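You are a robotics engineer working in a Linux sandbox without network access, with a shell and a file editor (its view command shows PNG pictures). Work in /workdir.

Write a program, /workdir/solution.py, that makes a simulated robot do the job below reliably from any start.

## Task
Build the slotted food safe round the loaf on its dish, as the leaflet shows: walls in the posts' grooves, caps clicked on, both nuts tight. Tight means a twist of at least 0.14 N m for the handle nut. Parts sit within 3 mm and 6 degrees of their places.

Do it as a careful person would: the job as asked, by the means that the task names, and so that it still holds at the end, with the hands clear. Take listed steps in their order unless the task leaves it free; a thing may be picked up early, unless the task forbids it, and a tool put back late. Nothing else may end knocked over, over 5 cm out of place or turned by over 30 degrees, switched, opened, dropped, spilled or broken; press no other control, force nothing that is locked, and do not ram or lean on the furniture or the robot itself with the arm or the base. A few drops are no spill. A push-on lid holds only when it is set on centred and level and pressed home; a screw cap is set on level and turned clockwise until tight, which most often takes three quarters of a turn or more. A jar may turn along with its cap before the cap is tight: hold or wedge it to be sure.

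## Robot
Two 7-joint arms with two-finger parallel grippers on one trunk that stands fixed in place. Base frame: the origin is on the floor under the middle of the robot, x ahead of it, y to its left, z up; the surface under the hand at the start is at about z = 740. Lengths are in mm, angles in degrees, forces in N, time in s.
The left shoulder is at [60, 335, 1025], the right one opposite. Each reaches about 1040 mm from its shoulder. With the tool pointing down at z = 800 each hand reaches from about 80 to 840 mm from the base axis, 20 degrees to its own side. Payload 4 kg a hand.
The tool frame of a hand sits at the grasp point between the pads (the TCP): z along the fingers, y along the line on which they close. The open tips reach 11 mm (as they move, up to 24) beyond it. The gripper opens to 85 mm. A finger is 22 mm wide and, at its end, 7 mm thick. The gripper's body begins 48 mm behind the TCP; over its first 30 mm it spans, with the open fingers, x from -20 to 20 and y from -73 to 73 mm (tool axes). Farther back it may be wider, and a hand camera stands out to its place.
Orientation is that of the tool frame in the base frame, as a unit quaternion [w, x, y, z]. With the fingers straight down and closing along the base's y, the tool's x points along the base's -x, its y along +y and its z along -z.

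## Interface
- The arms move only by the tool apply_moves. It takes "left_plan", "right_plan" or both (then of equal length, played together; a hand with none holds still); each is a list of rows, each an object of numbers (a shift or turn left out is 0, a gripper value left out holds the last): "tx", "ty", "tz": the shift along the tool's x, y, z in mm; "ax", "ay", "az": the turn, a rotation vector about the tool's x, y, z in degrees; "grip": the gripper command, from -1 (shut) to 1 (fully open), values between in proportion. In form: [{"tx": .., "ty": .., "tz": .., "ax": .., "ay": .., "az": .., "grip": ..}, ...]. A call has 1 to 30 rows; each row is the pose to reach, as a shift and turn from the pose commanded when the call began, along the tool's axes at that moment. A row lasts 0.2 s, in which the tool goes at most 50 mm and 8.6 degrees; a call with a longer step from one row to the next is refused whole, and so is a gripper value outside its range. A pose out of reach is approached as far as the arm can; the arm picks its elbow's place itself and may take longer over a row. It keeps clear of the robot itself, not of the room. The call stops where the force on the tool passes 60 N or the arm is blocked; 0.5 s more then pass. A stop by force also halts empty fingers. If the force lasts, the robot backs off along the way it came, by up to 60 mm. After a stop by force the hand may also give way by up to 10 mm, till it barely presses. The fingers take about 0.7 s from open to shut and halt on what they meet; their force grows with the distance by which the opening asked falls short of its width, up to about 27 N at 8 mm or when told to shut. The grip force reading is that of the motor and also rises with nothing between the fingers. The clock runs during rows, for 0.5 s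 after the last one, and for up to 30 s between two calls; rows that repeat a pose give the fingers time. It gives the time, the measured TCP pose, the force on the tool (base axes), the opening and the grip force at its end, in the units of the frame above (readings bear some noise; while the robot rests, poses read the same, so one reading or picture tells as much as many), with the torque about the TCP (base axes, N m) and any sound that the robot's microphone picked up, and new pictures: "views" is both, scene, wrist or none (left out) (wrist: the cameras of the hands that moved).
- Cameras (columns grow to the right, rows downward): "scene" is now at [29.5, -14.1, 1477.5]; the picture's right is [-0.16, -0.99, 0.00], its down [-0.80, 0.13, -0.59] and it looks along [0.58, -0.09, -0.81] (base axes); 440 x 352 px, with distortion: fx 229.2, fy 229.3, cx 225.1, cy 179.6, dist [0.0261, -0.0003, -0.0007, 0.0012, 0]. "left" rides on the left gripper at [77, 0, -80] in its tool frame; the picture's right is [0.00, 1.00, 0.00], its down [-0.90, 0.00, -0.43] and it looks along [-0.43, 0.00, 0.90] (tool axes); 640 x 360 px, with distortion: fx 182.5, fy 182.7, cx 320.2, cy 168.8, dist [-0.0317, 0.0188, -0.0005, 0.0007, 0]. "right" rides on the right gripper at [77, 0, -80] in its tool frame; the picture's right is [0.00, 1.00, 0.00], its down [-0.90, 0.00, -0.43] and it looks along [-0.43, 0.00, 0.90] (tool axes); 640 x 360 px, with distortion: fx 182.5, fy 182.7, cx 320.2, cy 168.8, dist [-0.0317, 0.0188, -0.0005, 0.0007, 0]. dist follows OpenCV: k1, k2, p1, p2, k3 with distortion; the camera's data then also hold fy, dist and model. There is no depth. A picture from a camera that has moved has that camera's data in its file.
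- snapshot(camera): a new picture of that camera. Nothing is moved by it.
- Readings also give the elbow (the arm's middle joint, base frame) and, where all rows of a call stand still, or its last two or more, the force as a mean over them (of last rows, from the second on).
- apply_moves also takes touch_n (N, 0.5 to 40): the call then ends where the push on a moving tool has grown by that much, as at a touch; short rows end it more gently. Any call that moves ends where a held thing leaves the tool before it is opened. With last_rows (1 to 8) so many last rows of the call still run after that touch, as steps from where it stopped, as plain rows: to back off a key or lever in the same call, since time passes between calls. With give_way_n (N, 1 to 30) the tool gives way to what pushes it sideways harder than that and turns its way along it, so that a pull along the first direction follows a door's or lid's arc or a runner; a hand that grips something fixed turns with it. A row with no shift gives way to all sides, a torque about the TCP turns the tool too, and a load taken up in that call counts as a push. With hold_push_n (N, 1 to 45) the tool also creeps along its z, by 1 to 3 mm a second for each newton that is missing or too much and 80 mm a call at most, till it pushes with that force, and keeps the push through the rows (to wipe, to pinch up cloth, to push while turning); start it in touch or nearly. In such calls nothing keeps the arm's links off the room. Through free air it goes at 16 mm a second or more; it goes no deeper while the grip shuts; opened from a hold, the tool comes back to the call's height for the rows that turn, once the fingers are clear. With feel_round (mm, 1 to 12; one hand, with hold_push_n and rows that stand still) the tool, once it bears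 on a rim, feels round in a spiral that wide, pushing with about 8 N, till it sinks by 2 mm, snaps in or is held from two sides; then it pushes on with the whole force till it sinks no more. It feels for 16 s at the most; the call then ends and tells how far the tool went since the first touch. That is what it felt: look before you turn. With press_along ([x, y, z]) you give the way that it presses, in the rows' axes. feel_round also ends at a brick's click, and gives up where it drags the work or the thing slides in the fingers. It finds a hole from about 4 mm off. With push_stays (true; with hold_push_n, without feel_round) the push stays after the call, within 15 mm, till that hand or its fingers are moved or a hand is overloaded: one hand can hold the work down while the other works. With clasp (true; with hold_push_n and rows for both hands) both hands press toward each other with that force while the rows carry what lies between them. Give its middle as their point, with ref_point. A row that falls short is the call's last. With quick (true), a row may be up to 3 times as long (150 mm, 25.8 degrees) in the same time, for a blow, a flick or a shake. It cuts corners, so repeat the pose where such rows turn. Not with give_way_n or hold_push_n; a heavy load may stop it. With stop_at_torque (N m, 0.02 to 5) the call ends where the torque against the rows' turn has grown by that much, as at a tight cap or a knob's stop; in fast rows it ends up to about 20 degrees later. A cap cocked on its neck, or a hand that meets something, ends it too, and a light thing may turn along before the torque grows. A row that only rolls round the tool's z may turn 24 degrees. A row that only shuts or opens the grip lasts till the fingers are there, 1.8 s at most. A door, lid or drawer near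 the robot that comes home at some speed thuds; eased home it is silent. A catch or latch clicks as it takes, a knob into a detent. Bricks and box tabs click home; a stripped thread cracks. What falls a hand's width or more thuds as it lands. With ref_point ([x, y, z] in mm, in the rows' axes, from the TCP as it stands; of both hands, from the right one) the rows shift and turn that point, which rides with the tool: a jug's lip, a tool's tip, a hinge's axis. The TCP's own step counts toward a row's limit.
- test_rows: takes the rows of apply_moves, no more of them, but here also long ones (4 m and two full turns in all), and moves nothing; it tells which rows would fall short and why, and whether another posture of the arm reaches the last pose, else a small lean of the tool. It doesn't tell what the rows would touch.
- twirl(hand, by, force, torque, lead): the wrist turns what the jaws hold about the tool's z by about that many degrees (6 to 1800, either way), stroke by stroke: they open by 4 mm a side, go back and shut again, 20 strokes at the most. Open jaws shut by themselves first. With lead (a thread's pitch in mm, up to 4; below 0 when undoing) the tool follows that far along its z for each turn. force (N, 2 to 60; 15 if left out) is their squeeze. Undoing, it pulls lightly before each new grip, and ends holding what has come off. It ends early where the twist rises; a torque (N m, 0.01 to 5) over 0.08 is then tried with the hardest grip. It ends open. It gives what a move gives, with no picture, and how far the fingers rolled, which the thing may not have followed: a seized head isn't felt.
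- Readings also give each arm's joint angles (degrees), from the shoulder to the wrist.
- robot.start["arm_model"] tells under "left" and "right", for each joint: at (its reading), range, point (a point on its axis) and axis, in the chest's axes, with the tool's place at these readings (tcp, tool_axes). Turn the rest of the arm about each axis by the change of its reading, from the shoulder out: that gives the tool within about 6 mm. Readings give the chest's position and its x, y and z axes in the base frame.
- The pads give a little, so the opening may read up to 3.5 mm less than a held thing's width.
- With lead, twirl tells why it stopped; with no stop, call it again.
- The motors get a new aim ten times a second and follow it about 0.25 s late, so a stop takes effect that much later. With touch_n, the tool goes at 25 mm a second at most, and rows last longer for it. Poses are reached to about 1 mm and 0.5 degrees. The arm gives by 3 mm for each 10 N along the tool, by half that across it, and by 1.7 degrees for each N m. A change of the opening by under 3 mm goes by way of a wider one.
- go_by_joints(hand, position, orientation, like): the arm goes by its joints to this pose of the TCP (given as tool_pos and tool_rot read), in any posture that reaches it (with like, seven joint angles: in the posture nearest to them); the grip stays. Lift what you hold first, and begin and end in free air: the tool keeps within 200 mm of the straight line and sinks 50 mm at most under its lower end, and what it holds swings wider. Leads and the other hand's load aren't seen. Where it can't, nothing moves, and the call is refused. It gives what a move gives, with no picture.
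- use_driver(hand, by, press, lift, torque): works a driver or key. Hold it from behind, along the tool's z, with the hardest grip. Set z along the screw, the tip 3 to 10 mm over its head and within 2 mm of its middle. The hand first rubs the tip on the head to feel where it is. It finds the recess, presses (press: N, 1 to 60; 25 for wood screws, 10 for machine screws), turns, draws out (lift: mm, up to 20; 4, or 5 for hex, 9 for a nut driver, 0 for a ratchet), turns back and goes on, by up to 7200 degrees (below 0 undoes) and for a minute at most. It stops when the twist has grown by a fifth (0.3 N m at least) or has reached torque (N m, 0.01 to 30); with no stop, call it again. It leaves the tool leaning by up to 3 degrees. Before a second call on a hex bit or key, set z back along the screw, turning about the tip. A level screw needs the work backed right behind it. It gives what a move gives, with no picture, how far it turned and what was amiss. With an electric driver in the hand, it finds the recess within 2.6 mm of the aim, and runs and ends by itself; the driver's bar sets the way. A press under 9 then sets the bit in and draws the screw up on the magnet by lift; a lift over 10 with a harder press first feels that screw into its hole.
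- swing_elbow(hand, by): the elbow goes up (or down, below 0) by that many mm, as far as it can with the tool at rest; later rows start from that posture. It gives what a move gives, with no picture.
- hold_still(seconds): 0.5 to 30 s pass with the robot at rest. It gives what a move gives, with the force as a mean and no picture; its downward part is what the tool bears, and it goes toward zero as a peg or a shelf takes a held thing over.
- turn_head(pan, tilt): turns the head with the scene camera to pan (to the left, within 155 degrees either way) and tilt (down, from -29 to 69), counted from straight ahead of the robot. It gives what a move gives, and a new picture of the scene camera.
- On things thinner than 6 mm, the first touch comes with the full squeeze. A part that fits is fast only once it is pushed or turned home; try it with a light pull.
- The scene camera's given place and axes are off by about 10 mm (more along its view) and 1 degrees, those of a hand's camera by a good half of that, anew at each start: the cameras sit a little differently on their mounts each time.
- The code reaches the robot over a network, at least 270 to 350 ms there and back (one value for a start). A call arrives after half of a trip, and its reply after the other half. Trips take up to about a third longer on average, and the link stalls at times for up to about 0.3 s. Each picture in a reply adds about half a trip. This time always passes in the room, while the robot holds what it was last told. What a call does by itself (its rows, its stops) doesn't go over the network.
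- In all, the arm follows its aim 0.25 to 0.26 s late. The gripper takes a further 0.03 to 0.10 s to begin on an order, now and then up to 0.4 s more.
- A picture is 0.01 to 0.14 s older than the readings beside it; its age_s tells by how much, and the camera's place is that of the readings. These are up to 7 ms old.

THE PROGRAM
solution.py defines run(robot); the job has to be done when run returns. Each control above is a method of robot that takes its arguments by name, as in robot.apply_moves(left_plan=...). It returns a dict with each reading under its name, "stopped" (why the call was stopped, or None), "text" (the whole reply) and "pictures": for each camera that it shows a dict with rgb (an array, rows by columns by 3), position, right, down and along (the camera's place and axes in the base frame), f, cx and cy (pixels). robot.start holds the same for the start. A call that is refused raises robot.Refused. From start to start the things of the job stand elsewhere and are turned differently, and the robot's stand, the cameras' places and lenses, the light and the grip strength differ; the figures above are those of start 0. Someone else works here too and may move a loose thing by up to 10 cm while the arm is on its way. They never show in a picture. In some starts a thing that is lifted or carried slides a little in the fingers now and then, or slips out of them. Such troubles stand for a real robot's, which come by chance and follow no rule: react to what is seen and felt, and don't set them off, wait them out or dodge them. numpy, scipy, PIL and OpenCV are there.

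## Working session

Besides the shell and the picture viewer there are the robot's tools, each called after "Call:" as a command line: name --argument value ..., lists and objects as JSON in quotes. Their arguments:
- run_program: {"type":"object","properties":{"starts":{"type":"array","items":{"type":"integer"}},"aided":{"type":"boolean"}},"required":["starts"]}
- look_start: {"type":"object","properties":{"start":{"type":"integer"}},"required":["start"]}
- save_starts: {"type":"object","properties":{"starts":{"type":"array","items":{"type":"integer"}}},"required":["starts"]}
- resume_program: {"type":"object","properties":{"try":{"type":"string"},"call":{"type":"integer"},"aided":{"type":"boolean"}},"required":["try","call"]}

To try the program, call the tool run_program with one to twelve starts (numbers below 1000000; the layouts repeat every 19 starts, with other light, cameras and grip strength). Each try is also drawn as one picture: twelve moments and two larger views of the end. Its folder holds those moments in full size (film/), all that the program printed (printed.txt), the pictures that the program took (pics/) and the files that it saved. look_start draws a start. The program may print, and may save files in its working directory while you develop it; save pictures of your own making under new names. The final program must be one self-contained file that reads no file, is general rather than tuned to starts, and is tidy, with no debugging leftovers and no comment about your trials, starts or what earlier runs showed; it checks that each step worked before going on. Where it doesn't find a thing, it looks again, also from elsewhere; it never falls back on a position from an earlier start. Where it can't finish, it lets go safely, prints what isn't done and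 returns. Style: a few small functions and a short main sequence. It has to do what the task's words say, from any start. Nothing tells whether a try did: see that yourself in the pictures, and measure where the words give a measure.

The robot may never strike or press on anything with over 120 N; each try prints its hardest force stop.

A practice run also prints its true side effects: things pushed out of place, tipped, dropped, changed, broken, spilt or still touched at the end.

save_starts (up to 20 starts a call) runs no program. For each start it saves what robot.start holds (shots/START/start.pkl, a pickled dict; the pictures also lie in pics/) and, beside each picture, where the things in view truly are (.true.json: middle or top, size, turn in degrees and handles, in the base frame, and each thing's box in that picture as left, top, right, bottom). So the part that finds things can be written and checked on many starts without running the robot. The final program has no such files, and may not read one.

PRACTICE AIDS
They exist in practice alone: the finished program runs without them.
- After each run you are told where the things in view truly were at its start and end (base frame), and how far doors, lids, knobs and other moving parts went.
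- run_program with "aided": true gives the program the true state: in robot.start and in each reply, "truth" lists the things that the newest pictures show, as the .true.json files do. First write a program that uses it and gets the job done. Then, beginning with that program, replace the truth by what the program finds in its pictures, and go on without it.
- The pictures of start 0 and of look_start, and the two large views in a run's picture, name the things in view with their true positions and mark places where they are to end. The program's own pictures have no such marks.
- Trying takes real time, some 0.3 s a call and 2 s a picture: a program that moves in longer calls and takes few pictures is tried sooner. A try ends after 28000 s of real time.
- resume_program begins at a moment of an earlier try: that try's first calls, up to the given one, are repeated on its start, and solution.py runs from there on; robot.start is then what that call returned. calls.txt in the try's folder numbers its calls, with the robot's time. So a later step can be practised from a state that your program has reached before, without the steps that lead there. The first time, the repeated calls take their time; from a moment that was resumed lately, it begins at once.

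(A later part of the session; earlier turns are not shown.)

```bash
cd /workdir; cat dev/c_vision.py
```

```text
# ---------------------------------------------------------------- pictures

HAND_CAMERA = pose((77, 0, -80), (0, -25.48, 0)) @ pose(turn=(0, 0, 90))


def ramp(value, low, high):
    return np.clip((value - low) / (high - low), 0, 1).astype(np.float32)


def sample(image, uv):
    uv = np.asarray(uv, np.float32)
    return cv2.remap(image, uv[..., 0], uv[..., 1], cv2.INTER_LINEAR, borderMode=cv2.BORDER_REPLICATE)


class Camera:
    """What has been learnt of a camera: how it sits on its mount, and its colour cast."""

    def __init__(self):
        self.mount = np.eye(4)
        self.cast = np.zeros(2)


class Shot:
    def __init__(self, picture, camera):
        self.camera = camera
        self.rgb = picture['rgb'].astype(np.float32)
        u, _, v = np.linalg.svd(np.array([picture['right'], picture['down'], picture['along']], float).T)
        self.given = pose(picture['position'])
        self.given[:3, :3] = u @ v
        self.focal = np.array([picture['f'], picture.get('fy', picture['f'])])
        self.centre = np.array([picture['cx'], picture['cy']])
        self.dist = np.array(picture.get('dist', np.zeros(5)), float)
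        self.tool = self.given @ inv(HAND_CAMERA)
        self.things = []            # what is known to stand about
        self.colours = {}

    @property
    def place(self):
        return self.given @ self.camera.mount

    def project(self, points, place=None):
        q = carry(inv(self.place if place is None else place), points)
        xy = np.clip(q[..., :2] / np.maximum(q[..., 2:], 1.0), -4, 4)
        x, y = xy[..., 0], xy[..., 1]
        k1, k2, p1, p2, k3 = self.dist
        r = x * x + y * y
        g = 1 + r * (k1 + r * (k2 + r * k3))
        bent = np.stack([x * g + 2 * p1 * x * y + p2 * (r + 2 * x * x), y * g + p1 * (r + 2 * y * y) + 2 * p2 * x * y], -1)
        return bent * self.focal + self.centre

    def inside(self, uv, margin=1):
        return ((uv >= margin) & (uv <= np.array(self.rgb.shape[1::-1]) - 1 - margin)).all(-1)

    @cached_property
    def ratios(self):
        log = np.log(cv2.GaussianBlur(self.rgb, (0, 0), 0.6) + 8)
        return log[..., [0, 2]] - log[..., [1]]

    def likeness(self, colour):
        """How much each pixel is of a colour, from 0 to 1."""
        key = colour, *self.camera.cast
        if key not in self.colours:
            self.colours[key] = self.colour_map(colour)
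        return self.colours[key]

    def colour_map(self, colour):
        red, blue = np.moveaxis(self.ratios - self.camera.cast, -1, 0)
        level = self.rgb.max(-1)
        if colour == 'green':
            return ramp(-red - blue, 0.3, 0.75) * ramp(-red, 0.02, 0.2)
        if colour == 'yellow':
            return ramp(-blue - 2 * red, 0.08, 0.3) * (ramp(-blue, 0.3, 0.5) * 0.6 + ramp(-blue, 0.55, 1.1) * 0.4) * ramp(red, -0.15, 0.0)
        if colour == 'dark':
            return 1 - ramp(level, 40, 150)
        if colour == 'brown':
            return ramp(red + 0.6 * blue, 0.04, 0.1) * ramp(red, 0.15, 0.3)
        if colour == 'wood':
            return ramp(red, 0.05, 0.15) * ramp(-blue, 0.2, 0.32)
        pale = ramp(blue, -0.36, -0.15) * ramp(red, -0.35, -0.2) * ramp(level, 40, 110)
        if colour == 'rim':
            return pale * ramp(cv2.morphologyEx(np.log(self.rgb.min(-1) + 20), cv2.MORPH_TOPHAT, np.ones((7, 7))), 0.05, 0.4)
        return pale * (0.3 + 0.7 * np.maximum(ramp(red + blue, -0.135, -0.075), ramp(level, 225, 245)))

    def shows(self, points, kind, T):
        """Which points of a part are not hidden by other things."""
        others = [thing for thing in self.things if thing.kind is not kind or norm((thing.at - T)[:3, 3]) > 15]
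        return ~np.any([np.zeros(len(points), bool)] + [thing.hides(self.place[:3, 3], carry(T, points)) for thing in others], 0)

    def cover(self, parts):
        """The pixels that these parts hide."""
        mask = np.zeros(self.rgb.shape[:2], np.uint8)
        for part in parts:
            for cloud in [np.vstack(part.kind.pieces)] if part.kind.pieces else []:
                points = carry(part.at, cloud)
                points = points[carry(inv(self.place), points)[:, 2] > 30]
                if len(points) > 2:
                    cv2.fillConvexPoly(mask, cv2.convexHull(self.project(points).round().astype(np.int32)), 1)
        return cv2.dilate(mask, np.ones((5, 5)))


# ---------------------------------------------------------------- fitting outlines

def outline(shot, cloud, T):
    """Points (in the part's frame) along the outline of a convex piece, with their pixels and outward normals."""
    q = carry(inv(shot.place) @ T, cloud)
    if q[:, 2].min() < 10:
        return np.zeros((0, 3)), np.zeros((0, 2)), np.zeros((0, 2))
    plane = q[:, :2] / q[:, 2:] * shot.focal
    hull = cv2.convexHull(plane.astype(np.float32), returnPoints=False).ravel()
    hull = np.r_[hull, hull[0]]
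    run = np.r_[0, np.cumsum(np.linalg.norm(np.diff(plane[hull], axis=0), axis=1) + 1e-9)]
    at = np.linspace(0, run[-1], int(np.clip(run[-1] / 2, 12, 300)), endpoint=False) + 0.01
    side = np.clip(np.searchsorted(run, at) - 1, 0, len(hull) - 2)
    share = ((at - run[side]) / (run[side + 1] - run[side]))[:, None]
    a, b = cloud[hull[side]], cloud[hull[side + 1]]
    points = a + (b - a) * share
    uv = shot.project(carry(T, points))
    along = shot.project(carry(T, points + (b - a) * 0.01)) - uv
    normal = np.c_[along[:, 1], -along[:, 0]] / (np.linalg.norm(along, axis=1, keepdims=True) + 1e-12)
    keep = shot.inside(uv, 3)
    return points[keep], uv[keep], normal[keep]


def find_edges(shot, likeness, uv, normal, reach):
    """How far along each normal the part ends, and whether such an edge is there at all.

    Within a short reach, a sharp edge also counts where the same colour goes on behind it."""
    t = np.arange(-reach - 3, reach + 3.01, 0.5)
    line = uv[:, None] + normal[:, None] * t[:, None]
    like, rgb = sample(likeness, line), sample(shot.rgb, line)
    inner, outer = (like[:, :-12] + like[:, 2:-10]) / 2, (like[:, 10:-2] + like[:, 12:]) / 2
    slope = cv2.GaussianBlur(np.linalg.norm(rgb[:, 2:] - rgb[:, :-2], axis=2), (5, 1), 1.0)
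    before, here, after = slope[:, 4:-6], slope[:, 5:-5], slope[:, 6:-4]
    step = np.maximum(inner - outer, 0.35 * np.minimum(inner, outer) * (here > 7) * (reach <= 3))
    merit = step * np.sqrt(here) * (here >= before) * (here > after) * (1 - 0.3 * (t[6:-6] / reach) ** 2)
    k = (np.arange(len(uv)), merit.argmax(1))
    shift = 0.25 * (before[k] - after[k]) / np.minimum(before[k] - 2 * here[k] + after[k], -1e-6)
    return t[6:-6][k[1]] + shift, (merit[k] > 0) & (step[k] > 0.25)


def match(shot, likeness, kind, T, reach):
    """Outline points of a part that meet an edge in the picture, and how many were looked for."""
    eye = (inv(T) @ shot.place)[:3, 3]
    holes = [hole for hole in kind.holes if between(eye - hole[0], UP if hole[0, 2] else -UP) < 65]
    traces = [(*outline(shot, cloud, T), sign) for clouds, sign in ((kind.pieces, 1), (holes, -1)) for cloud in clouds]
    points, uv, normal = map(np.concatenate, zip(*[(points, uv, normal * sign) for points, uv, normal, sign in traces]))
    seen = shot.shows(points, kind, T) | (kind is PADS)
    points, uv, normal = points[seen], uv[seen], normal[seen]
    offset, good = find_edges(shot, likeness, uv, normal, reach) if seen.any() else (np.zeros(0), seen[seen])
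    return (points[good], (uv + normal * offset[:, None])[good], normal[good]), len(points)


def tamed(miss, scale):
    """Misses as they count in a sum of squares: large ones hardly more than small ones."""
    return np.sign(miss) * scale * np.sqrt(np.log1p((miss / scale) ** 2))


@dataclass
class Fit:
    at: np.ndarray
    met: int                        # outline points that lie on an edge of a picture
    shown: int                      # outline points in view

    @property
    def share(self):
        return self.met / max(self.shown, 1)

    @property
    def score(self):
        return self.met - (self.shown - self.met) / 2


CLOSE, MEDIUM, WIDE = (3, 2, 1.5), (8, 5, 3, 2, 1.5), (24, 16, 8, 5, 3, 2, 1.5, 1.5)


def fit(shots, kind, T, spread, reaches=MEDIUM, frame=None, camera=None):
    """The pose near T at which a part's outline best meets the pictures' edges, looked for within these reaches in turn.

    spread tells how far the pose may be off along and about each axis of frame (the part's own, if left out).
    With camera, that camera's mount is fitted too, with the help of the open pads in its pictures."""
    frame = T if frame is None else frame
    views = [(shot, shot.likeness(kind.colour), kind, None) for shot in shots]
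    pads = [(shot, shot.likeness(PADS.colour), PADS, shot.tool) for shot in shots if camera]
    scale = np.r_[spread, (10, 10, 10, 1, 1, 1) if camera else np.zeros(6), 0.3]
    free = scale > 0
    mount = camera.mount if camera else None

    def unpack(x):
        full = np.zeros(13)
        full[free] = x * scale[free]
        if camera:
            camera.mount = mount @ pose(full[6:9], full[9:12])
        return frame @ pose(full[:3], full[3:6]) @ inv(frame) @ T, full[12]

    def misses(x):
        part, swell = unpack(x)
        return np.concatenate([((shot.project(carry(part if at is None else at, points)) - uv) * normal).sum(1)
                               + swell * (at is None) for shot, at, ((points, uv, normal), _) in matches])

    x = np.zeros(free.sum())
    for reach in reaches:
        part = unpack(x)[0]
        matches = [(shot, at, match(shot, like, what, part if at is None else at, reach))
                   for shot, like, what, at in views + (pads if reach < 6 else [])]
        trust = min(1.0, np.sqrt(30 * len(matches) / (len(misses(x)) + 1)))
        x = least_squares(lambda y: np.r_[trust * tamed(misses(y), max(reach / 4, 0.4)), 0.5 * y], x, max_nfev=8).x
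    return Fit(unpack(x)[0], int((np.abs(misses(x)) < 0.8).sum()), sum(count for _, _, (_, count) in matches))


def refit(shots, kind, T, spread, reaches=MEDIUM, frame=None):
    """The fit near T or, where that is clearly better, one from a wider search."""
    near = fit(shots, kind, T, spread, reaches, frame)
    wide = near if near.share > 0.8 else fit(shots, kind, T, 4 * np.array(spread), WIDE[1:], frame)
    return wide if wide.share > near.share + 0.12 else near


def fit_tumbled(shots, kind, T):
    """The best fit of a small round part near T, whichever way up it lies."""
    fits = []
    for tilt in (0, *kind.tumbles):
        for yaw in range(0, 360, 60) if tilt % 180 else [0]:
            frame = flat(kind.middle(fits[0].at if fits else T), yaw)
            start = frame @ pose(turn=(0, tilt, 0)) @ pose(-UP * kind.size[2] / 2)
            free = (0, 12, 20) if tilt % 180 else (0, 0, 0)
            fits.append(fit(shots, kind, start, (6, 6, 6, *free), MEDIUM if fits else WIDE[1:], frame))
    return max(fits, key=lambda found: found.score * (1 if abs(found.at[2, 2]) > 0.9999 else 0.9))


def quarter_turned(shots, kind, T):
    """Of the four quarter turns of a square part, the one at which its marks lie on dark places."""
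    turns, dark = [T @ flat((0, 0, 0), yaw) for yaw in (0, 90, 180, 270)], np.zeros(4)
    for shot in shots:
        pits = cv2.morphologyEx(np.log(shot.rgb[..., 1] + 20), cv2.MORPH_BLACKHAT, np.ones((9, 9)))
        uv = np.array([shot.project(carry(turn, kind.marks)) for turn in turns])
        if shot.inside(uv).all():
            dark += sample(pits, uv).mean(1)
    return turns[dark.argmax()]


def best_views(shots, kind, T, known, count=5):
    """The nearest pictures in which neither the hand nor a known thing hides the part."""
    corners = carry(T, np.vstack(kind.pieces))[None]

    def worth(shot):
        uv, free = shot.project(corners), cv2.blur(shot.rgb.max(-1), (7, 7)) * (1 - shot.cover(known))
        return (shot.inside(uv, 4) & (sample(free, uv) > 50)).mean() ** 2 / norm((shot.place - T)[:3, 3])
    return sorted(shots, key=worth)[-count:]


# ---------------------------------------------------------------- maps of the table

class Chart:
    """A level grid over the table, onto which pictures are laid."""

    def __init__(self, centre, half, step, level=BOARD):
        self.step, self.level = step, level
        self.xy = np.stack(np.meshgrid(*[c + np.arange(-h, h + step / 2, step) for c, h in zip(centre[:2], half)], indexing='ij'), -1)

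    def lay(self, shot, image, z):
        """The picture's values at height z, and where the picture shows that place."""
        uv = shot.project(np.dstack([self.xy, np.full(self.xy.shape[:2], z)]))
        return sample(image, uv), shot.inside(uv)

    def agreed(self, shots, colour, z, known=()):
        """The share of the pictures that show the colour there, of those in which nothing known hides the place."""
        votes = 0
        for shot in shots:
            like = shot.likeness(colour)
            free = 1 - shot.cover(known)
            both, seen = self.lay(shot, np.dstack([like, np.maximum(like, ramp(shot.rgb.max(-1), 50, 80))]) * free[..., None], z)
            votes = votes + both * seen[..., None]
        return votes[..., 0] / (votes[..., 1] + 0.5)

    def stencil(self, patch, yaw, open_back):
        """Weights that give the mean inside a patch less the mean round it."""
        _, _, length, width, rim = patch
        count = int((np.hypot(length, width) / 2 + 2 * rim) / self.step) + 2
        axis = np.arange(-count, count + 1) * self.step
        local = np.dstack(np.meshgrid(axis, axis, indexing='ij')) @ flat((0, 0, 0), yaw)[:2, :2]
        out = (np.abs(local) - (length / 2, width / 2)).max(-1)
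        inner = ramp(-out, -1, 1)
        outer = ramp(out, 1, 3) * (out < rim + 3) * (local[..., 1] < (width / 2 if open_back else np.inf))
        return inner / inner.sum() - outer / outer.sum()

    def search(self, shots, kind, known):
        """The places that look most like the part, best first, as (score, pose)."""
        layers = [self.agreed(shots, colour, self.level + z, known) for colour, z, *_ in kind.patches]
        best, turn = np.zeros(self.xy.shape[:2], np.float32), np.zeros(self.xy.shape[:2])
        for yaw in np.arange(-120, -60, 2) if kind in (LEAFLET, PLANK) else np.arange(0, 180, min(30, 400 / kind.size[0])):
            score = np.min([cv2.filter2D(layer, -1, self.stencil(patch, yaw, kind is LEAFLET))
                            for layer, patch in zip(layers, kind.patches)], 0)
            turn[score > best], best = yaw, np.maximum(best, score)
        while best.max() > 0.12:
            index = np.unravel_index(best.argmax(), best.shape)
            T = flat((*self.xy[index], self.level), turn[index])
            yield float(best[index]), T
            local = np.abs((self.xy - T[:2, 3]) @ T[:2, :2])
            best[(local < np.multiply(kind.size[:2], 0.9) + 6).all(-1)] = 0


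def rough_base(shots):
    return next(Chart((550, 0), (350, 500), 4).search(shots, BASE, []))[1]


def gauge(shots, base):
    """Learns a hand camera's colour cast from the table and its mount from the base. Gives the base's pose."""
    camera = shots[0].camera
    plate, table = Chart(base[:3, 3], (60, 60), 8), Chart(base[:3, 3], (260, 520), 8)
    for chart, z, colour, within in ((plate, BOARD + PLATE, (-0.66, -0.40), 9), (table, TABLE, (-0.08, -0.09), 0.07)):
        laid = [chart.lay(shot, np.dstack([shot.ratios - colour, shot.rgb.max(-1)]), z) for shot in shots]
        casts = np.concatenate([values[seen & (values[..., 2] > 70), :2] for values, seen in laid])
        camera.cast = np.median(casts[np.abs(casts - camera.cast).max(1) < within], 0)
    return fit(shots, BASE, base, BASE.loose, WIDE, camera=camera).at


def detect(shots, kind, count, chart, known):
    """Fits for up to count parts of a kind, apart from the known ones."""
    start = {LEAFLET: pose((0, -12, -8), (-27, 0, 0)), PLANK: pose((TABLE - BOARD) * UP)}.get(kind, np.eye(4))
    for score, T in itertools.islice(chart.search(shots, kind, known), count):
        views = shots if kind in (LEAFLET, PLANK) else best_views(shots, kind, T, known)
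        found = fit(views, kind, T @ start, kind.loose)
        found.at = quarter_turned(views, kind, found.at) if kind.marks else found.at
        yield found
```

```bash
cd /workdir; cat dev/g_plan.py; cat build.py; ls dev; cat short.sh
```

```text
# ---------------------------------------------------------------- choosing hand and grip

@dataclass(eq=False)
class Grip:
    tool: np.ndarray                # in the part's frame
    width: float
    cost: float

    @property
    def gape(self):
        return self.width + (18 if self.width > 40 else 13)


def grip_set(point, width, depth, leans, turns=(0,), tilts=(0,), aside=(0,)):
    """Grips on a point, with the tips so much past it: leaning about the closing line, round the part, tilted across it."""
    return [Grip(pose(point, (tilt, 0, 0)) @ pointing_down((0, 0, 0), turn, lean) @ pose((x, 0, depth - tip(width))),
                 width, min(abs(lean), 45) / 50 + abs(tilt) / 30 + abs(x) / 4 + 0.3 * (depth < 3))
            for turn, tilt, lean, x in itertools.product(turns, tilts, leans, aside)]


def either_way(*values):
    return [sign * value for value in values for sign in (-1, 1)]


LEANS = [0, *either_way(10, 20, 30), -45]
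GRIPS = {DISH: grip_set((0, 39.5, 11), 4, 5, (0, -10, 10), (0, 180)),
         LOAF: grip_set((0, 0, 26), 52, 9, LEANS),
         POST: grip_set((0, 0, 70), 20, 15, LEANS, (0, 90, 180, 270)),
         WALL: grip_set((0, 0, 73), 3, 13, LEANS),
         ROOF: grip_set((0, 0, 11), 14, 4.5, (0, -10, 10)),
         CAP: grip_set((0, 0, 9), 17, 5, (0, *either_way(12, 24))),
         HANDLE: grip_set((0, 0, 45), 12, 11, LEANS, tilts=(0, *either_way(15, 30))),
         NUT: grip_set((0, 0, 7), 20.5, 4.5, (0,), aside=(0, -3.5, 3.5)) + grip_set((0, 0, 7), 20.5, 2, either_way(12, 24), aside=(0, -3.5, 3.5))}
ODD_GRIPS = {CAP: grip_set((0, 0, 8.5), 17, 2, either_way(12, 24, 35, 45, 58, 75, 122, 135, 150), aside=(0, -3, 3)),
             NUT: grip_set((0, 0, 7.5), 20.5, 2, either_way(35, 45, 58), aside=(0, -3.5, 3.5))}

# where the parts belong in the base's frame (a nut: on the start of its thread), and from how high above they slide in
PLACES = {DISH: [flat((0, 0, PLATE))],
          LOAF: [flat((0, 0, PLATE + 4))],
          POST: [flat((x, y, PLATE), 180 + 90 * i) for i, (x, y) in enumerate(CORNERS)],
          WALL: [flat((0, 0, 0), 90 * i) @ flat((0, PITCH, PLATE)) for i in range(4)],
          ROOF: [flat((0, 0, ROOF_TOP - 4))],
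          CAP: [flat((x, y, ROOF_TOP)) for x, y in CORNERS],
          HANDLE: [flat((0, 0, ROOF_TOP))],
          NUT: [flat((x, 0, ROOF_TOP + 11.7)) for x in (-STUD, STUD)]}
ENTRY = {DISH: 4, LOAF: 13, POST: ROD_TOP - PLATE, WALL: 85, ROOF: 13, CAP: 9, HANDLE: 18, NUT: 6.5}


@dataclass
class Move:
    cost: float
    part: Part
    place: np.ndarray = None        # in the base's frame; none for a stop on the way
    arm: Arm = None
    grip: Grip = None
    start: np.ndarray = None
    goal: np.ndarray = None


class Planner:
    """Weighs moves for the things as they stand now."""

    def __init__(self, cell):
        self.cell, self.known = cell, {}

    def crowding(self, T, grip, part):
        """How tight it is for the hand at a pose and on its way up from there; infinite where it does not fit."""
        key = (T.round(2) + 0).tobytes(), grip.gape, part
            cloud = np.concatenate([carry(raised(T, height), hand_points(round(grip.gape))) for height in (0, 12, 25, 45)]
                                   + [carry(T, hand_points(round(grip.width)))])
            sunk = cloud[cloud[:, 2] < BOARD + 0.7]
            distances = np.array(self.cell.near(cloud, 10, [part]) + [self.cell.board.distance(sunk) - 1.5])
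            fits = min(distances.min(), cloud[:, 2].min() - TABLE + 0.3) > 1
            spoilt = sum(norm((T - other)[:3, 3]) + norm(turn_of(inv(T) @ other)) < 25 for other in self.cell.spoilt)
            self.known[key] = 2 * (np.maximum(1 - np.sort(distances)[:3] / 10, 0) ** 2).sum() + 3 * spoilt if fits else np.inf

    @staticmethod
    def effort(arm, tools, lift):
        """What it costs the arm to be at these poses and so much above them."""
        strain = np.maximum(arm.strain(tools), arm.strain(raised(tools, lift)))
        twist = np.abs(arm.twist(tools) - arm.twist(arm.tool))
        return np.where((strain < 1) & (tools[:, 2, 2] < -0.45), 2 * strain ** 2 + twist / 1500 + 0.15 * arm.parked, np.inf)

    def cheapest(self, poses, efforts, grip, part, limit):
        """Of these poses of a part, the one at which it is best held, with its cost."""
        best = limit, None
        for i in np.argsort(efforts):
            if efforts[i] >= best[0]:
                break
            cost = efforts[i] + self.crowding(poses[i] @ grip.tool, grip, part)
            best = (cost, poses[i]) if cost < best[0] else best
        return best if best[1] is not None else (np.inf, None)

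    def best(self, part, grips, goals, lift, place=None):
        """The cheapest move of a part to any of the goals."""
        starts, goals, best = part.at @ part.kind.twins, np.array(goals), Move(np.inf, part, place)
        for grip, arm in itertools.product(sorted(grips, key=lambda grip: grip.cost), self.cell.arms):
            if grip.cost >= best.cost:
                break
            takes, puts = self.effort(arm, starts @ grip.tool, 45), self.effort(arm, goals @ grip.tool, lift)
            if grip.cost + takes.min() + puts.min() < best.cost:
                take, start = self.cheapest(starts, takes, grip, part, best.cost - grip.cost - puts.min())
                put, goal = self.cheapest(goals, puts, grip, part, best.cost - grip.cost - take if take < np.inf else 0)
                if goal is not None:
                    best = Move(grip.cost + take + put, part, place, arm, grip, start, goal)
        return best

    def fitting(self, part, place):
        return self.best(part, GRIPS[part.kind], self.cell.base @ place @ part.kind.twins, ENTRY[part.kind] + 15, place)

    def spots(self, part):
        """Free places on the board that both arms reach well."""
        radius = norm(part.kind.size[:2]) / 2
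        points = carry(self.cell.board.at, [(x, y, 10) for x in range(-400, 401, 20) for y in range(-140, 141, 20)])
        free = np.array([min([90, *(np.array(self.cell.near(point[None], 90 + radius, [part])) - radius)]) for point in points])
        strain = sum(np.min([arm.strain(np.array([pointing_down(point + 40 * UP, yaw) for point in points])) for yaw in (-60, 60)], 0)
                     + np.abs(np.linalg.norm((points - arm.shoulder)[:, :2], axis=1) - 480) / 300 for arm in self.cell.arms)
        chosen = []
        for i in np.argsort(strain - free / 30):
            if free[i] > 15 and len(chosen) < 6 and all(norm(points[i] - other) > 70 for other in chosen):
                chosen.append(points[i])
        return chosen

    def stopover(self, part, place):
        """A move to a free spot from which the part can go on: upright if it can be, else on its side."""
        kind = part.kind
        spots = [spot for spot in self.spots(part) if self.fitting(Part(kind, flat(spot)), place).cost < 6][:3]
        for tilts in ([0], either_way(18), either_way(90, 108)) if kind.tumbles else ([0],):
            goals = [kind.resting(flat(spot, yaw) @ pose(turn=(0, tilt, 0)), BOARD) for spot in spots for yaw in range(0, 360, 30) for tilt in tilts]
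            move = self.best(part, GRIPS[kind] + ODD_GRIPS.get(kind, []), goals, 30) if goals else Move(np.inf, part)
            if move.arm:
                break
        return move

    def way(self, part, place):
        """The next move that brings a part toward a place."""
        move = self.fitting(part, place)
        return move if move.cost < 4.5 else min(move, self.stopover(part, place), key=lambda way: way.cost + 3 * (way is not move))

    def next_move(self, kind, places):
        """The move of a part to a place of the safe that leaves the other parts a way too."""
        moves = [[self.fitting(part, place) for part in self.cell.loose(kind)] for place in places]
        pairs = zip(*linear_sum_assignment([[min(move.cost, 99) for move in row] for row in moves]))
        return min((moves[i][j] for i, j in pairs), key=lambda move: move.cost)
import sys,glob,pickle,base64
# build.py EXPERIMENT [RUN CALL]
src=''.join(open(f).read() for f in sorted(glob.glob('/workdir/dev/[a-h]_*.py')))
if sys.argv[1]!='final':
    ck=None
    if len(sys.argv)>2:
        tag,blob=pickle.load(open(f'/workdir/runs/{sys.argv[2]}/ck.pkl','rb'))[int(sys.argv[3])]; ck=base64.b64encode(blob).decode(); print('from',tag)
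    src+=open('/workdir/dev/harness.py').read()+f'CK = {ck!r}\n'
    x=open(f'/workdir/dev/{sys.argv[1]}.py').read()
    src+=(open('/workdir/dev/known.txt').read() if 'skip_survey' in x else '')+x
compile(src,'s','exec'); open('/workdir/solution.py','w').write(src)
a_geom.py
b_shapes.py
c_vision.py
cal0.py
col.py
e1.py
e2.py
e3.py
e_arm.py
f_cell.py
fake.py
g_plan.py
h_steps.py
harness.py
hist.py
known.txt
m1.py
mk3.py
shapefit.py
show.py
t1.py
t10.py
t11.py
t12.py
t13.py
t14.py
t15.py
t16.py
t17.py
t18.py
t19.py
t2.py
t20.py
t21.py
t22.py
t23.py
t24.py
t3.py
t4.py
t5.py
t6.py
t7.py
t8.py
t9.py
x0.py
x1.py
x2.py
x3.py
x4.py
x5.py
x6.py
z_survey.py
#!/bin/bash
# short.sh RUN [width]: the log without noise
sed -e 's/ M \[[^]]*\]//' -e 's/stopped in row \([0-9]*\) ([a-z]* hand): TOUCH/TOUCH@\1/' -e "s/{'touch_n': /{t/" -e 's/  */ /g' -e 's/\[ /[/g' -e 's/ \]/]/g' -e 's/\. / /g' -e 's/\.\]/]/g' /workdir/runs/$1/log.txt | grep -v -E '^#[0-9]+ look' | cut -c1-${2:-260}
```

```bash
cd /workdir; cat dev/harness.py dev/x4.py dev/x5.py dev/x6.py; cat dev/show.py dev/t24.py; cat lib.py; ls runs
```

```text
# ================================================================ development harness
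import pickle, base64, time, traceback
np.set_printoptions(precision=2, suppress=True, linewidth=200)
KINDS = {k.name: k for k in [BASE, LEAFLET, PLANK, ROD, *STANDS.values(), *KIT]}
LOG = []
def log(*a):
    LOG.append(' '.join(f'{x:.2f}' if isinstance(x, float) else str(x) for x in a))
def vec(T): return np.r_[T[:3, 3], turn_of(T)]
class Spy:
    def __init__(s, robot, n=0): s.r, s.n, s.pics, s.cell, s.truth = robot, n, [], None, []
    def __getattr__(s, name):
        f = getattr(s.r, name)
        if not callable(f) or name == 'Refused': return f
        def g(**k):
            r = f(**k); s.n += 1
            if name == 'snapshot':
                log(f'#{s.n} look', k['camera']); s.truth = r.get('truth') or []
                pic = r['pictures'][k['camera']]
                s.pics.append((s.n, k['camera'], {**pic, 'rgb': cv2.imencode('.webp', pic['rgb'], [cv2.IMWRITE_WEBP_QUALITY, 101])[1], 'opening': r.get(k['camera'] + '_opening')}, r.get('truth'), dump(s.cell) if s.cell else None))
                return r
            side = k.get('hand') or ('left' if 'left_plan' in k else 'right')
            o = {a: b for a, b in k.items() if not a.endswith('_plan') and a not in ('hand', 'position', 'orientation', 'like')}
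            rows = k.get(side + '_plan')
            if side + '_tool_pos' in r:
                log(f'#{s.n} t{r["time_s"]:.0f}', name[:5], side[0], len(rows) if rows else '', o or '', np.array(r[side + '_tool_pos']), 'F', np.array(r[side + '_force']),
                    'M', np.array(r[side + '_wrist_torque']), 'op', r[side + '_opening'], r[side + '_grasp_force'], (r['stopped'] or '').replace('the force on the tool changed by as much as was asked; the commanded pose now lies on the row\'s line, as far along as the tool got', 'TOUCH'),
                    *[f'{a}={r[a]}' for a in r if a not in STD and not a.startswith(('left', 'right', 'stopped'))])
            if name not in ('apply_moves', 'go_by_joints') or 'feel_round' in k: log('   TEXT', ' | '.join(l for l in r['text'].split('\n') if not l.startswith(('left_', 'right_', 'chest', 'head', 'time_s'))))
            return r
        return g
STD = {'stopped', 'text', 'time_s', 'chest position', 'chest axes', 'head pan, tilt', 'pictures', 'truth'}
_fit = fit
def fit(shots, kind, T, *a, **k):
    F = _fit(shots, kind, T, *a, **k); R = F.at
    if len(shots) < 4 and not QUIET and kind.name not in ('board',): log('   fit', kind.name, 'share', F.share, F.shown, 'shift', (R - T)[:3, 3].round(1), 'turn', turn_of(R @ inv(T)).round(1), 'at', R[:3, 3].round(1), 'yaw', yaw_of(R))
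    return F
QUIET = []
_tumbled = fit_tumbled
def fit_tumbled(shots, kind, T):
    QUIET.append(1); F = _tumbled(shots, kind, T); QUIET.pop()
    log('   tumbled', kind.name, 'share', F.share, F.shown, 'mid', kind.middle(F.at).round(1), 'was', kind.middle(T).round(1), 'tilt', float(tilt_of(F.at)), 'yaw', yaw_of(F.at))
    return F
def plain(cell, v):
    if isinstance(v, Part): return ('part', cell.parts.index(v)) if v in cell.parts else ('newpart', {**v.__dict__, 'kind': v.kind.name})
    if isinstance(v, Camera): return ('camera', dict(v.__dict__))
    if isinstance(v, list) and v and isinstance(v[0], tuple): return ('lost', [(k.name, p) for k, p in v])
    return ('v', v)
def dump(cell):
    return pickle.dumps(dict(parts=[{**p.__dict__, 'kind': p.kind.name} for p in cell.parts], n=cell.robot.n,
        cell={a: plain(cell, b) for a, b in cell.__dict__.items() if a not in ('robot', 'state', 'arms', 'parts')},
        arms=[{a: plain(cell, b) for a, b in arm.__dict__.items() if a != 'cell'} for arm in cell.arms]))
def restore(robot, blob):
    d = pickle.loads(blob); cell = Cell.__new__(Cell); cell.robot, cell.state = robot, robot.start
    mk = lambda p: Part(**{**p, 'kind': KINDS[p['kind']]})
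    cell.parts = [mk(p) for p in d['parts']]
    def un(t):
        if t[0] == 'part': return cell.parts[t[1]]
        if t[0] == 'newpart': return mk(t[1])
        if t[0] == 'camera':
            c = Camera(); c.__dict__.update(t[1]); return c
        if t[0] == 'lost': return [(KINDS[k], p) for k, p in t[1]]
        return t[1]
    cell.__dict__.update({a: un(b) for a, b in d['cell'].items()})
    cell.arms = []
    for a in d['arms']:
        arm = Arm.__new__(Arm); arm.cell = cell; arm.__dict__.update({x: un(y) for x, y in a.items()}); cell.arms.append(arm)
    robot.n = d['n']
    return cell
CKS = {}
def ck(cell, tag):
    CKS[cell.robot.n] = (tag, dump(cell)); log('== CK', cell.robot.n, tag, f'wall {time.time() - T0:.0f} cpu {time.process_time():.0f}')
NAMES={'wall':'slotted wall','post':'corner post','roof':'slotted roof','dish':'cake dish','loaf':'carrot cake loaf','handle':'bow handle','cap':'rod cap','nut':'handle nut','base':'food safe base'}
def versus(truth, kind, T):
    mid = carry(T, UP * {'base': 55, 'roof': 11}.get(kind.name, kind.size[2] / 2))
    c = sorted([t for t in truth or [] if t['name'] == NAMES[kind.name] and norm(mid - t['centre']) < 25], key=lambda t: norm(mid - t['centre']))
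    return np.r_[mid - c[0]['centre'], wrap(yaw_of(T) - c[0]['yaw'], kind.period) if kind.period else 0, tilt_of(T), c[0]['tilt']].round(1) if c else None
def vs(cell, *parts):
    if cell.robot.truth: log('   VS', *[f'{p.kind.name} {versus(cell.robot.truth, p.kind, p.at)}' for p in parts], 'base', versus(cell.robot.truth, BASE, cell.base))
def spy_on(name, before=None, after=None):
    f = globals()[name]
    def g(*a, **k):
        if before: before(*a)
        try: r = f(*a, **k)
        except Trouble as e:
            if not getattr(e, 'told', 0): log('!! TROUBLE in', name, e); e.told = 1
            raise
        if after: after(r, *a)
        return r
    globals()[name] = g
def anchor(cell):
    for arm in cell.arms:
        if not arm.parked and ANCHOR:
            try: cell.state = cell.robot.go_by_joints(hand=arm.side, position=arm.read('tool_pos').tolist(), orientation=arm.read('tool_rot').tolist(), like=arm.read('joint angles').tolist())
            except cell.robot.Refused as e: log('anchor refused', e)
ANCHOR = False
spy_on('sight', lambda c, m: log('SIGHT', m.part.kind.name, m.arm and m.arm.side, float(m.cost), m.part.at[:3, 3].round(1)), lambda r, c, m: vs(c, m.part))
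spy_on('take', lambda c, m: log('TAKE', m.part.kind.name, m.arm.side, float(m.cost), 'grip', float(m.grip.cost), m.start[:3, 3].round(1), 'tilt', float(tilt_of(m.start)), 'lean', 180 - tilt_of(m.start @ m.grip.tool), '->', 'STOP' if m.place is None else '', vec(inv(c.base) @ m.goal).round(0), 'lean', 180 - tilt_of(m.goal @ m.grip.tool)))
spy_on('aim', None, lambda r, c, arm, *a: (vs(c, Part(arm.held.kind, Shot0[0].tool @ arm.in_hand)), log('   off', (arm.tool - r)[:2, 3])))
spy_on('seat', None, lambda r, arm, goal: log('HEIGHT', float(r), 'off', (arm.tool - goal)[:2, 3]))
spy_on('click', None, lambda r, arm: log('CLICK', r))
spy_on('put', None, lambda r, c, m: vs(c, m.part))
spy_on('set_down', lambda m, at: log('SET_DOWN', at[:3, 3].round(1)))
spy_on('bring', None, lambda r, c, k: (anchor(c), ck(c, k.name)))
for _n in ('centre', 'square', 'tighten'): spy_on(_n, lambda c, p, _n=_n: log(_n.upper(), vec(inv(c.base) @ p.at).round(0)), lambda r, c, p, _n=_n: (vs(c, p), anchor(c), ck(c, _n)))
spy_on('let_go', lambda c: log('LET_GO'))
Shot0 = [None]
_look = Arm.look
def look(self):
    Shot0[0] = _look(self); return Shot0[0]
Arm.look = look
_run, _Cell = run, Cell
def experiment(cell):
    global Cell
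    Cell = lambda robot: cell
    _run(cell.robot)
def run(robot):
    global T0
    T0 = time.time(); spy = Spy(robot)
    cell = restore(spy, base64.b64decode(CK)) if CK else Cell(spy)
    spy.cell = cell
    try: experiment(cell)
    except Exception as e:
        log(traceback.format_exc()); print('EXC', repr(e))
    finally:
        ck(cell, 'end')
        open('log.txt', 'w').write('\n'.join(LOG) + '\n'); pickle.dump(CKS, open('ck.pkl', 'wb')); pickle.dump(spy.pics, open('pics.pkl', 'wb'))
ANCHOR = True

def experiment(cell):
    for arm in cell.arms[::-1]: arm.unwind()
    arm=cell.arms[1]; R=cell.robot
    A,B=pointing_down((463,268,960),90),pointing_down((490,-76,960),87)
    cell.state=R.go_by_joints(hand='left',position=A[:3,3].tolist(),orientation=np.roll(Rotation.from_matrix(A[:3,:3]).as_quat(),1).tolist(),like=arm.read('joint angles').tolist())
    C=[A]
    def go(poses,tag,**o):
        steps=[inv(C[0])@T for T in poses]
        cell.state=R.apply_moves(left_plan=[dict(zip(('tx','ty','tz','ax','ay','az'),map(float,vec(T)))) for T in steps],**o); C[0]=poses[-1]
        log('E',tag,(arm.tool-C[0])[:3,3].round(1),turn_of(arm.tool@inv(C[0])).round(2),cell.state['stopped'] or '')
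    go([A],'start')
    for k,(step,rep) in enumerate(((45,3),(45,3),(45,3),(45,3),(45,0),(45,0),(25,3),(25,3))):
        G=B if k%2==0 else A
        ps=line(C[0],G,step)
        if rep==0: ps=ps[:-1]+line(ps[-2],G,12)+[G]
        go(ps+[G]*rep,f'travel {step} {rep}')
        if k in (0,1): go([G],'  still'); go([G]*5,'  still5')
        G2=moved(G,(1,-1,-24)); go(line(G,raised(G2,4),5)+[G2]*2,'  down',**({'touch_n':6} if k%4<2 else {}))
        go([raised(G2,-h) for h in (2,4,6,8)],'  lower',touch_n=6)
        go([raised(G2,-h) for h in (10,12)],'  lower',touch_n=6)
    go([C[0]]*3,'push',hold_push_n=3,press_along=[0.17,0,0.98])
exec(open('/workdir/lib.py').read()); exec(open('/workdir/dev/harness.py').read())
import sys,re
class Rb: start={}; n=0
def true_of(s,kind,T): return versus(s.truth,kind,T)
def shots_of(run):
    out={}; ops={}; op={}
    for l in open(f'/workdir/runs/{run}/log.txt'):
        m=re.match(r'#(\d+) t\d+ \S+ ([lr]) .* op ([\d.]+)',l)
        if m: op[m[2]]=float(m[3])
        m=re.match(r'#(\d+) look (.)',l)
        if m: ops[int(m[1])]=op.get(m[2],85)
    for n,side,pic,truth,blob in pickle.load(open(f'/workdir/runs/{run}/pics.pkl','rb')):
        if pic['rgb'].ndim<3: pic['rgb']=cv2.imdecode(pic['rgb'],1)
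        cell=restore(Rb(),blob); arm=cell.arms[side=='left']; s=Shot(pic,arm.camera); s.cell,s.arm,s.truth=cell,arm,truth; out[n]=s
        if arm.held: arm.held.at=s.tool@arm.in_hand
        s.things=[Part(p.kind,p.at,p.fitted) for p in cell.parts]+[Part(hand(round(ops.get(n,85))),s.tool)]
    return out
if __name__=='__main__':
    S=shots_of(sys.argv[1]); ims=[]
    for n in map(int,sys.argv[2:]):
        s=S[n]; items=[(s.arm.held.kind,s.tool@s.arm.in_hand)] if s.arm.held else []
        im=draw(s,items,2)[100:,340:940]; im=(255*(im/255.)**0.7).astype(np.uint8); cv2.putText(im,str(n),(5,25),0,0.8,(255,255,0),2); ims.append(im)
    tile(ims,min(len(ims),3))
exec(open('/workdir/dev/show.py').read().split("if __name__")[0])
S=shots_of(sys.argv[1]); ims=[]
for n,s in S.items():
    if s.arm.held and s.arm.held.kind is WALL:
        print(n,s.arm.side,'tool',s.tool[:3,3].round(1),round(yaw_of(s.tool),2),'base',s.cell.base[:2,3].round(1),round(yaw_of(s.cell.base),2),'|',*[f"{t['name'][-4:]} {t['centre']} {t['yaw']:.0f}/{t['tilt']:.0f};".replace('.0','') for t in s.truth if t['name'][-4:] in('post','base','dish') or t['name'][-4:]=='wall' and t['centre'][2]>850])
        im=draw(s,[(WALL,s.tool@s.arm.in_hand),(BASE,s.cell.base)]+[(POST,p.at) for p in s.cell.fitted(POST)],2); cv2.putText(im,str(n),(5,25),0,0.8,(255,255,0),2); ims.append(im[:,200:1080])
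tile([ims[i] for i in map(int,sys.argv[2:])],2,size=(700,700))
import pickle,glob
exec(''.join(open(f).read() for f in sorted(glob.glob('/workdir/dev/[a-h]_*.py'))))
np.set_printoptions(precision=2, suppress=True, linewidth=160)
def load(f,cam):
    pic,st,tr=pickle.load(open(f+'.pkl','rb')); s=Shot(pic,cam); h='right' if f.split('/')[-1][0]=='r' else 'left'
    s.opening=st[h+'_opening']
    return s
def vec(T): return np.r_[T[:3,3],turn_of(T)]
def draw(shot,items,scale=3,box=None,pad=25):
    im=cv2.resize(shot.rgb.astype(np.uint8)[...,::-1],None,fx=scale,fy=scale,interpolation=cv2.INTER_CUBIC); U=[]
    for kind,T in items:
        for c in list(kind.pieces)+list(kind.holes):
            for u in outline(shot,c,T)[1]:
                U.append(u); cv2.circle(im,tuple(np.round((u+.5)*scale-.5).astype(int)),1,(255,0,255),-1)
    if box=='auto' and U:
        U=np.array(U); lo=np.maximum(U.min(0)-pad,0).astype(int)*scale; hi=(U.max(0)+pad).astype(int)*scale
        im=im[lo[1]:hi[1],lo[0]:hi[0]]
    return np.ascontiguousarray(im[::-1,::-1])
def tile(ims,cols,fn='/workdir/v/a.png',size=None):
    if size: ims=[cv2.resize(i,None,fx=min(size[0]/i.shape[1],size[1]/i.shape[0]),fy=min(size[0]/i.shape[1],size[1]/i.shape[0]),interpolation=cv2.INTER_AREA) for i in ims]
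    h=max(i.shape[0] for i in ims); w=max(i.shape[1] for i in ims)
    ims=[cv2.copyMakeBorder(i,0,h-i.shape[0],0,w-i.shape[1],0) for i in ims]
    while len(ims)%cols: ims.append(np.zeros_like(ims[0]))
    cv2.imwrite(fn,np.vstack([np.hstack(ims[i:i+cols]) for i in range(0,len(ims),cols)]))
def survey(n):
    c,pics=pickle.load(open(f'/workdir/data/{n}.pkl','rb'))
    cams={'left':Camera(),'right':Camera()}
    return c,{s:[Shot(p,cams[s]) for h,p,st in pics if h==s] for s in cams},cams
def bgr(s): return np.ascontiguousarray(s.rgb.astype(np.uint8)[::-1,::-1,::-1])
def calibrated(n):
    c,S,cams=survey(n); cal=pickle.load(open('/workdir/data/cal.pk','rb'))
    for h in cams: T,cams[h].mount,cams[h].cast=cal[n,h]
    return T,S['right']+S['left']
import os
ALL=sorted(int(f[:-4]) for f in os.listdir('/workdir/data') if f[:-4].isdigit())
K={k.name:k for k in [BASE,LEAFLET,PLANK,*KIT]}
def dets(n,name): return [(K[a],b) for a,b in pickle.load(open(f'/workdir/data/det{n}.pk','rb')) if a==name]
def crop(s,p,r,size):
    u=s.project(np.array([p],float))[0]; k=size/(2*r*182/norm(s.place[:3,3]-p))
    M=np.array([[-k,0,size/2+k*u[0]],[0,-k,size/2+k*u[1]]]); return cv2.warpAffine(np.ascontiguousarray(s.rgb.astype(np.uint8)[...,::-1]),M,(size,size),flags=cv2.INTER_CUBIC)
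002_start1
003_start7
005_start18
006_start18
007_start0
007_start4
008_start1
008_start10
008_start11
008_start2
008_start3
008_start5
008_start6
008_start8
008_start9
009_start2
009_start32
009_start42
010_start12
010_start14
010_start15
010_start16
010_start17
010_start18
010_start7
010_start9
011_start10
012_start10
013_start10
014_start14
015_start12
015_start18
015_start2
015_start3
015_start32
015_start4
015_start5
015_start6
015_start9
016_start120
017_start120
```

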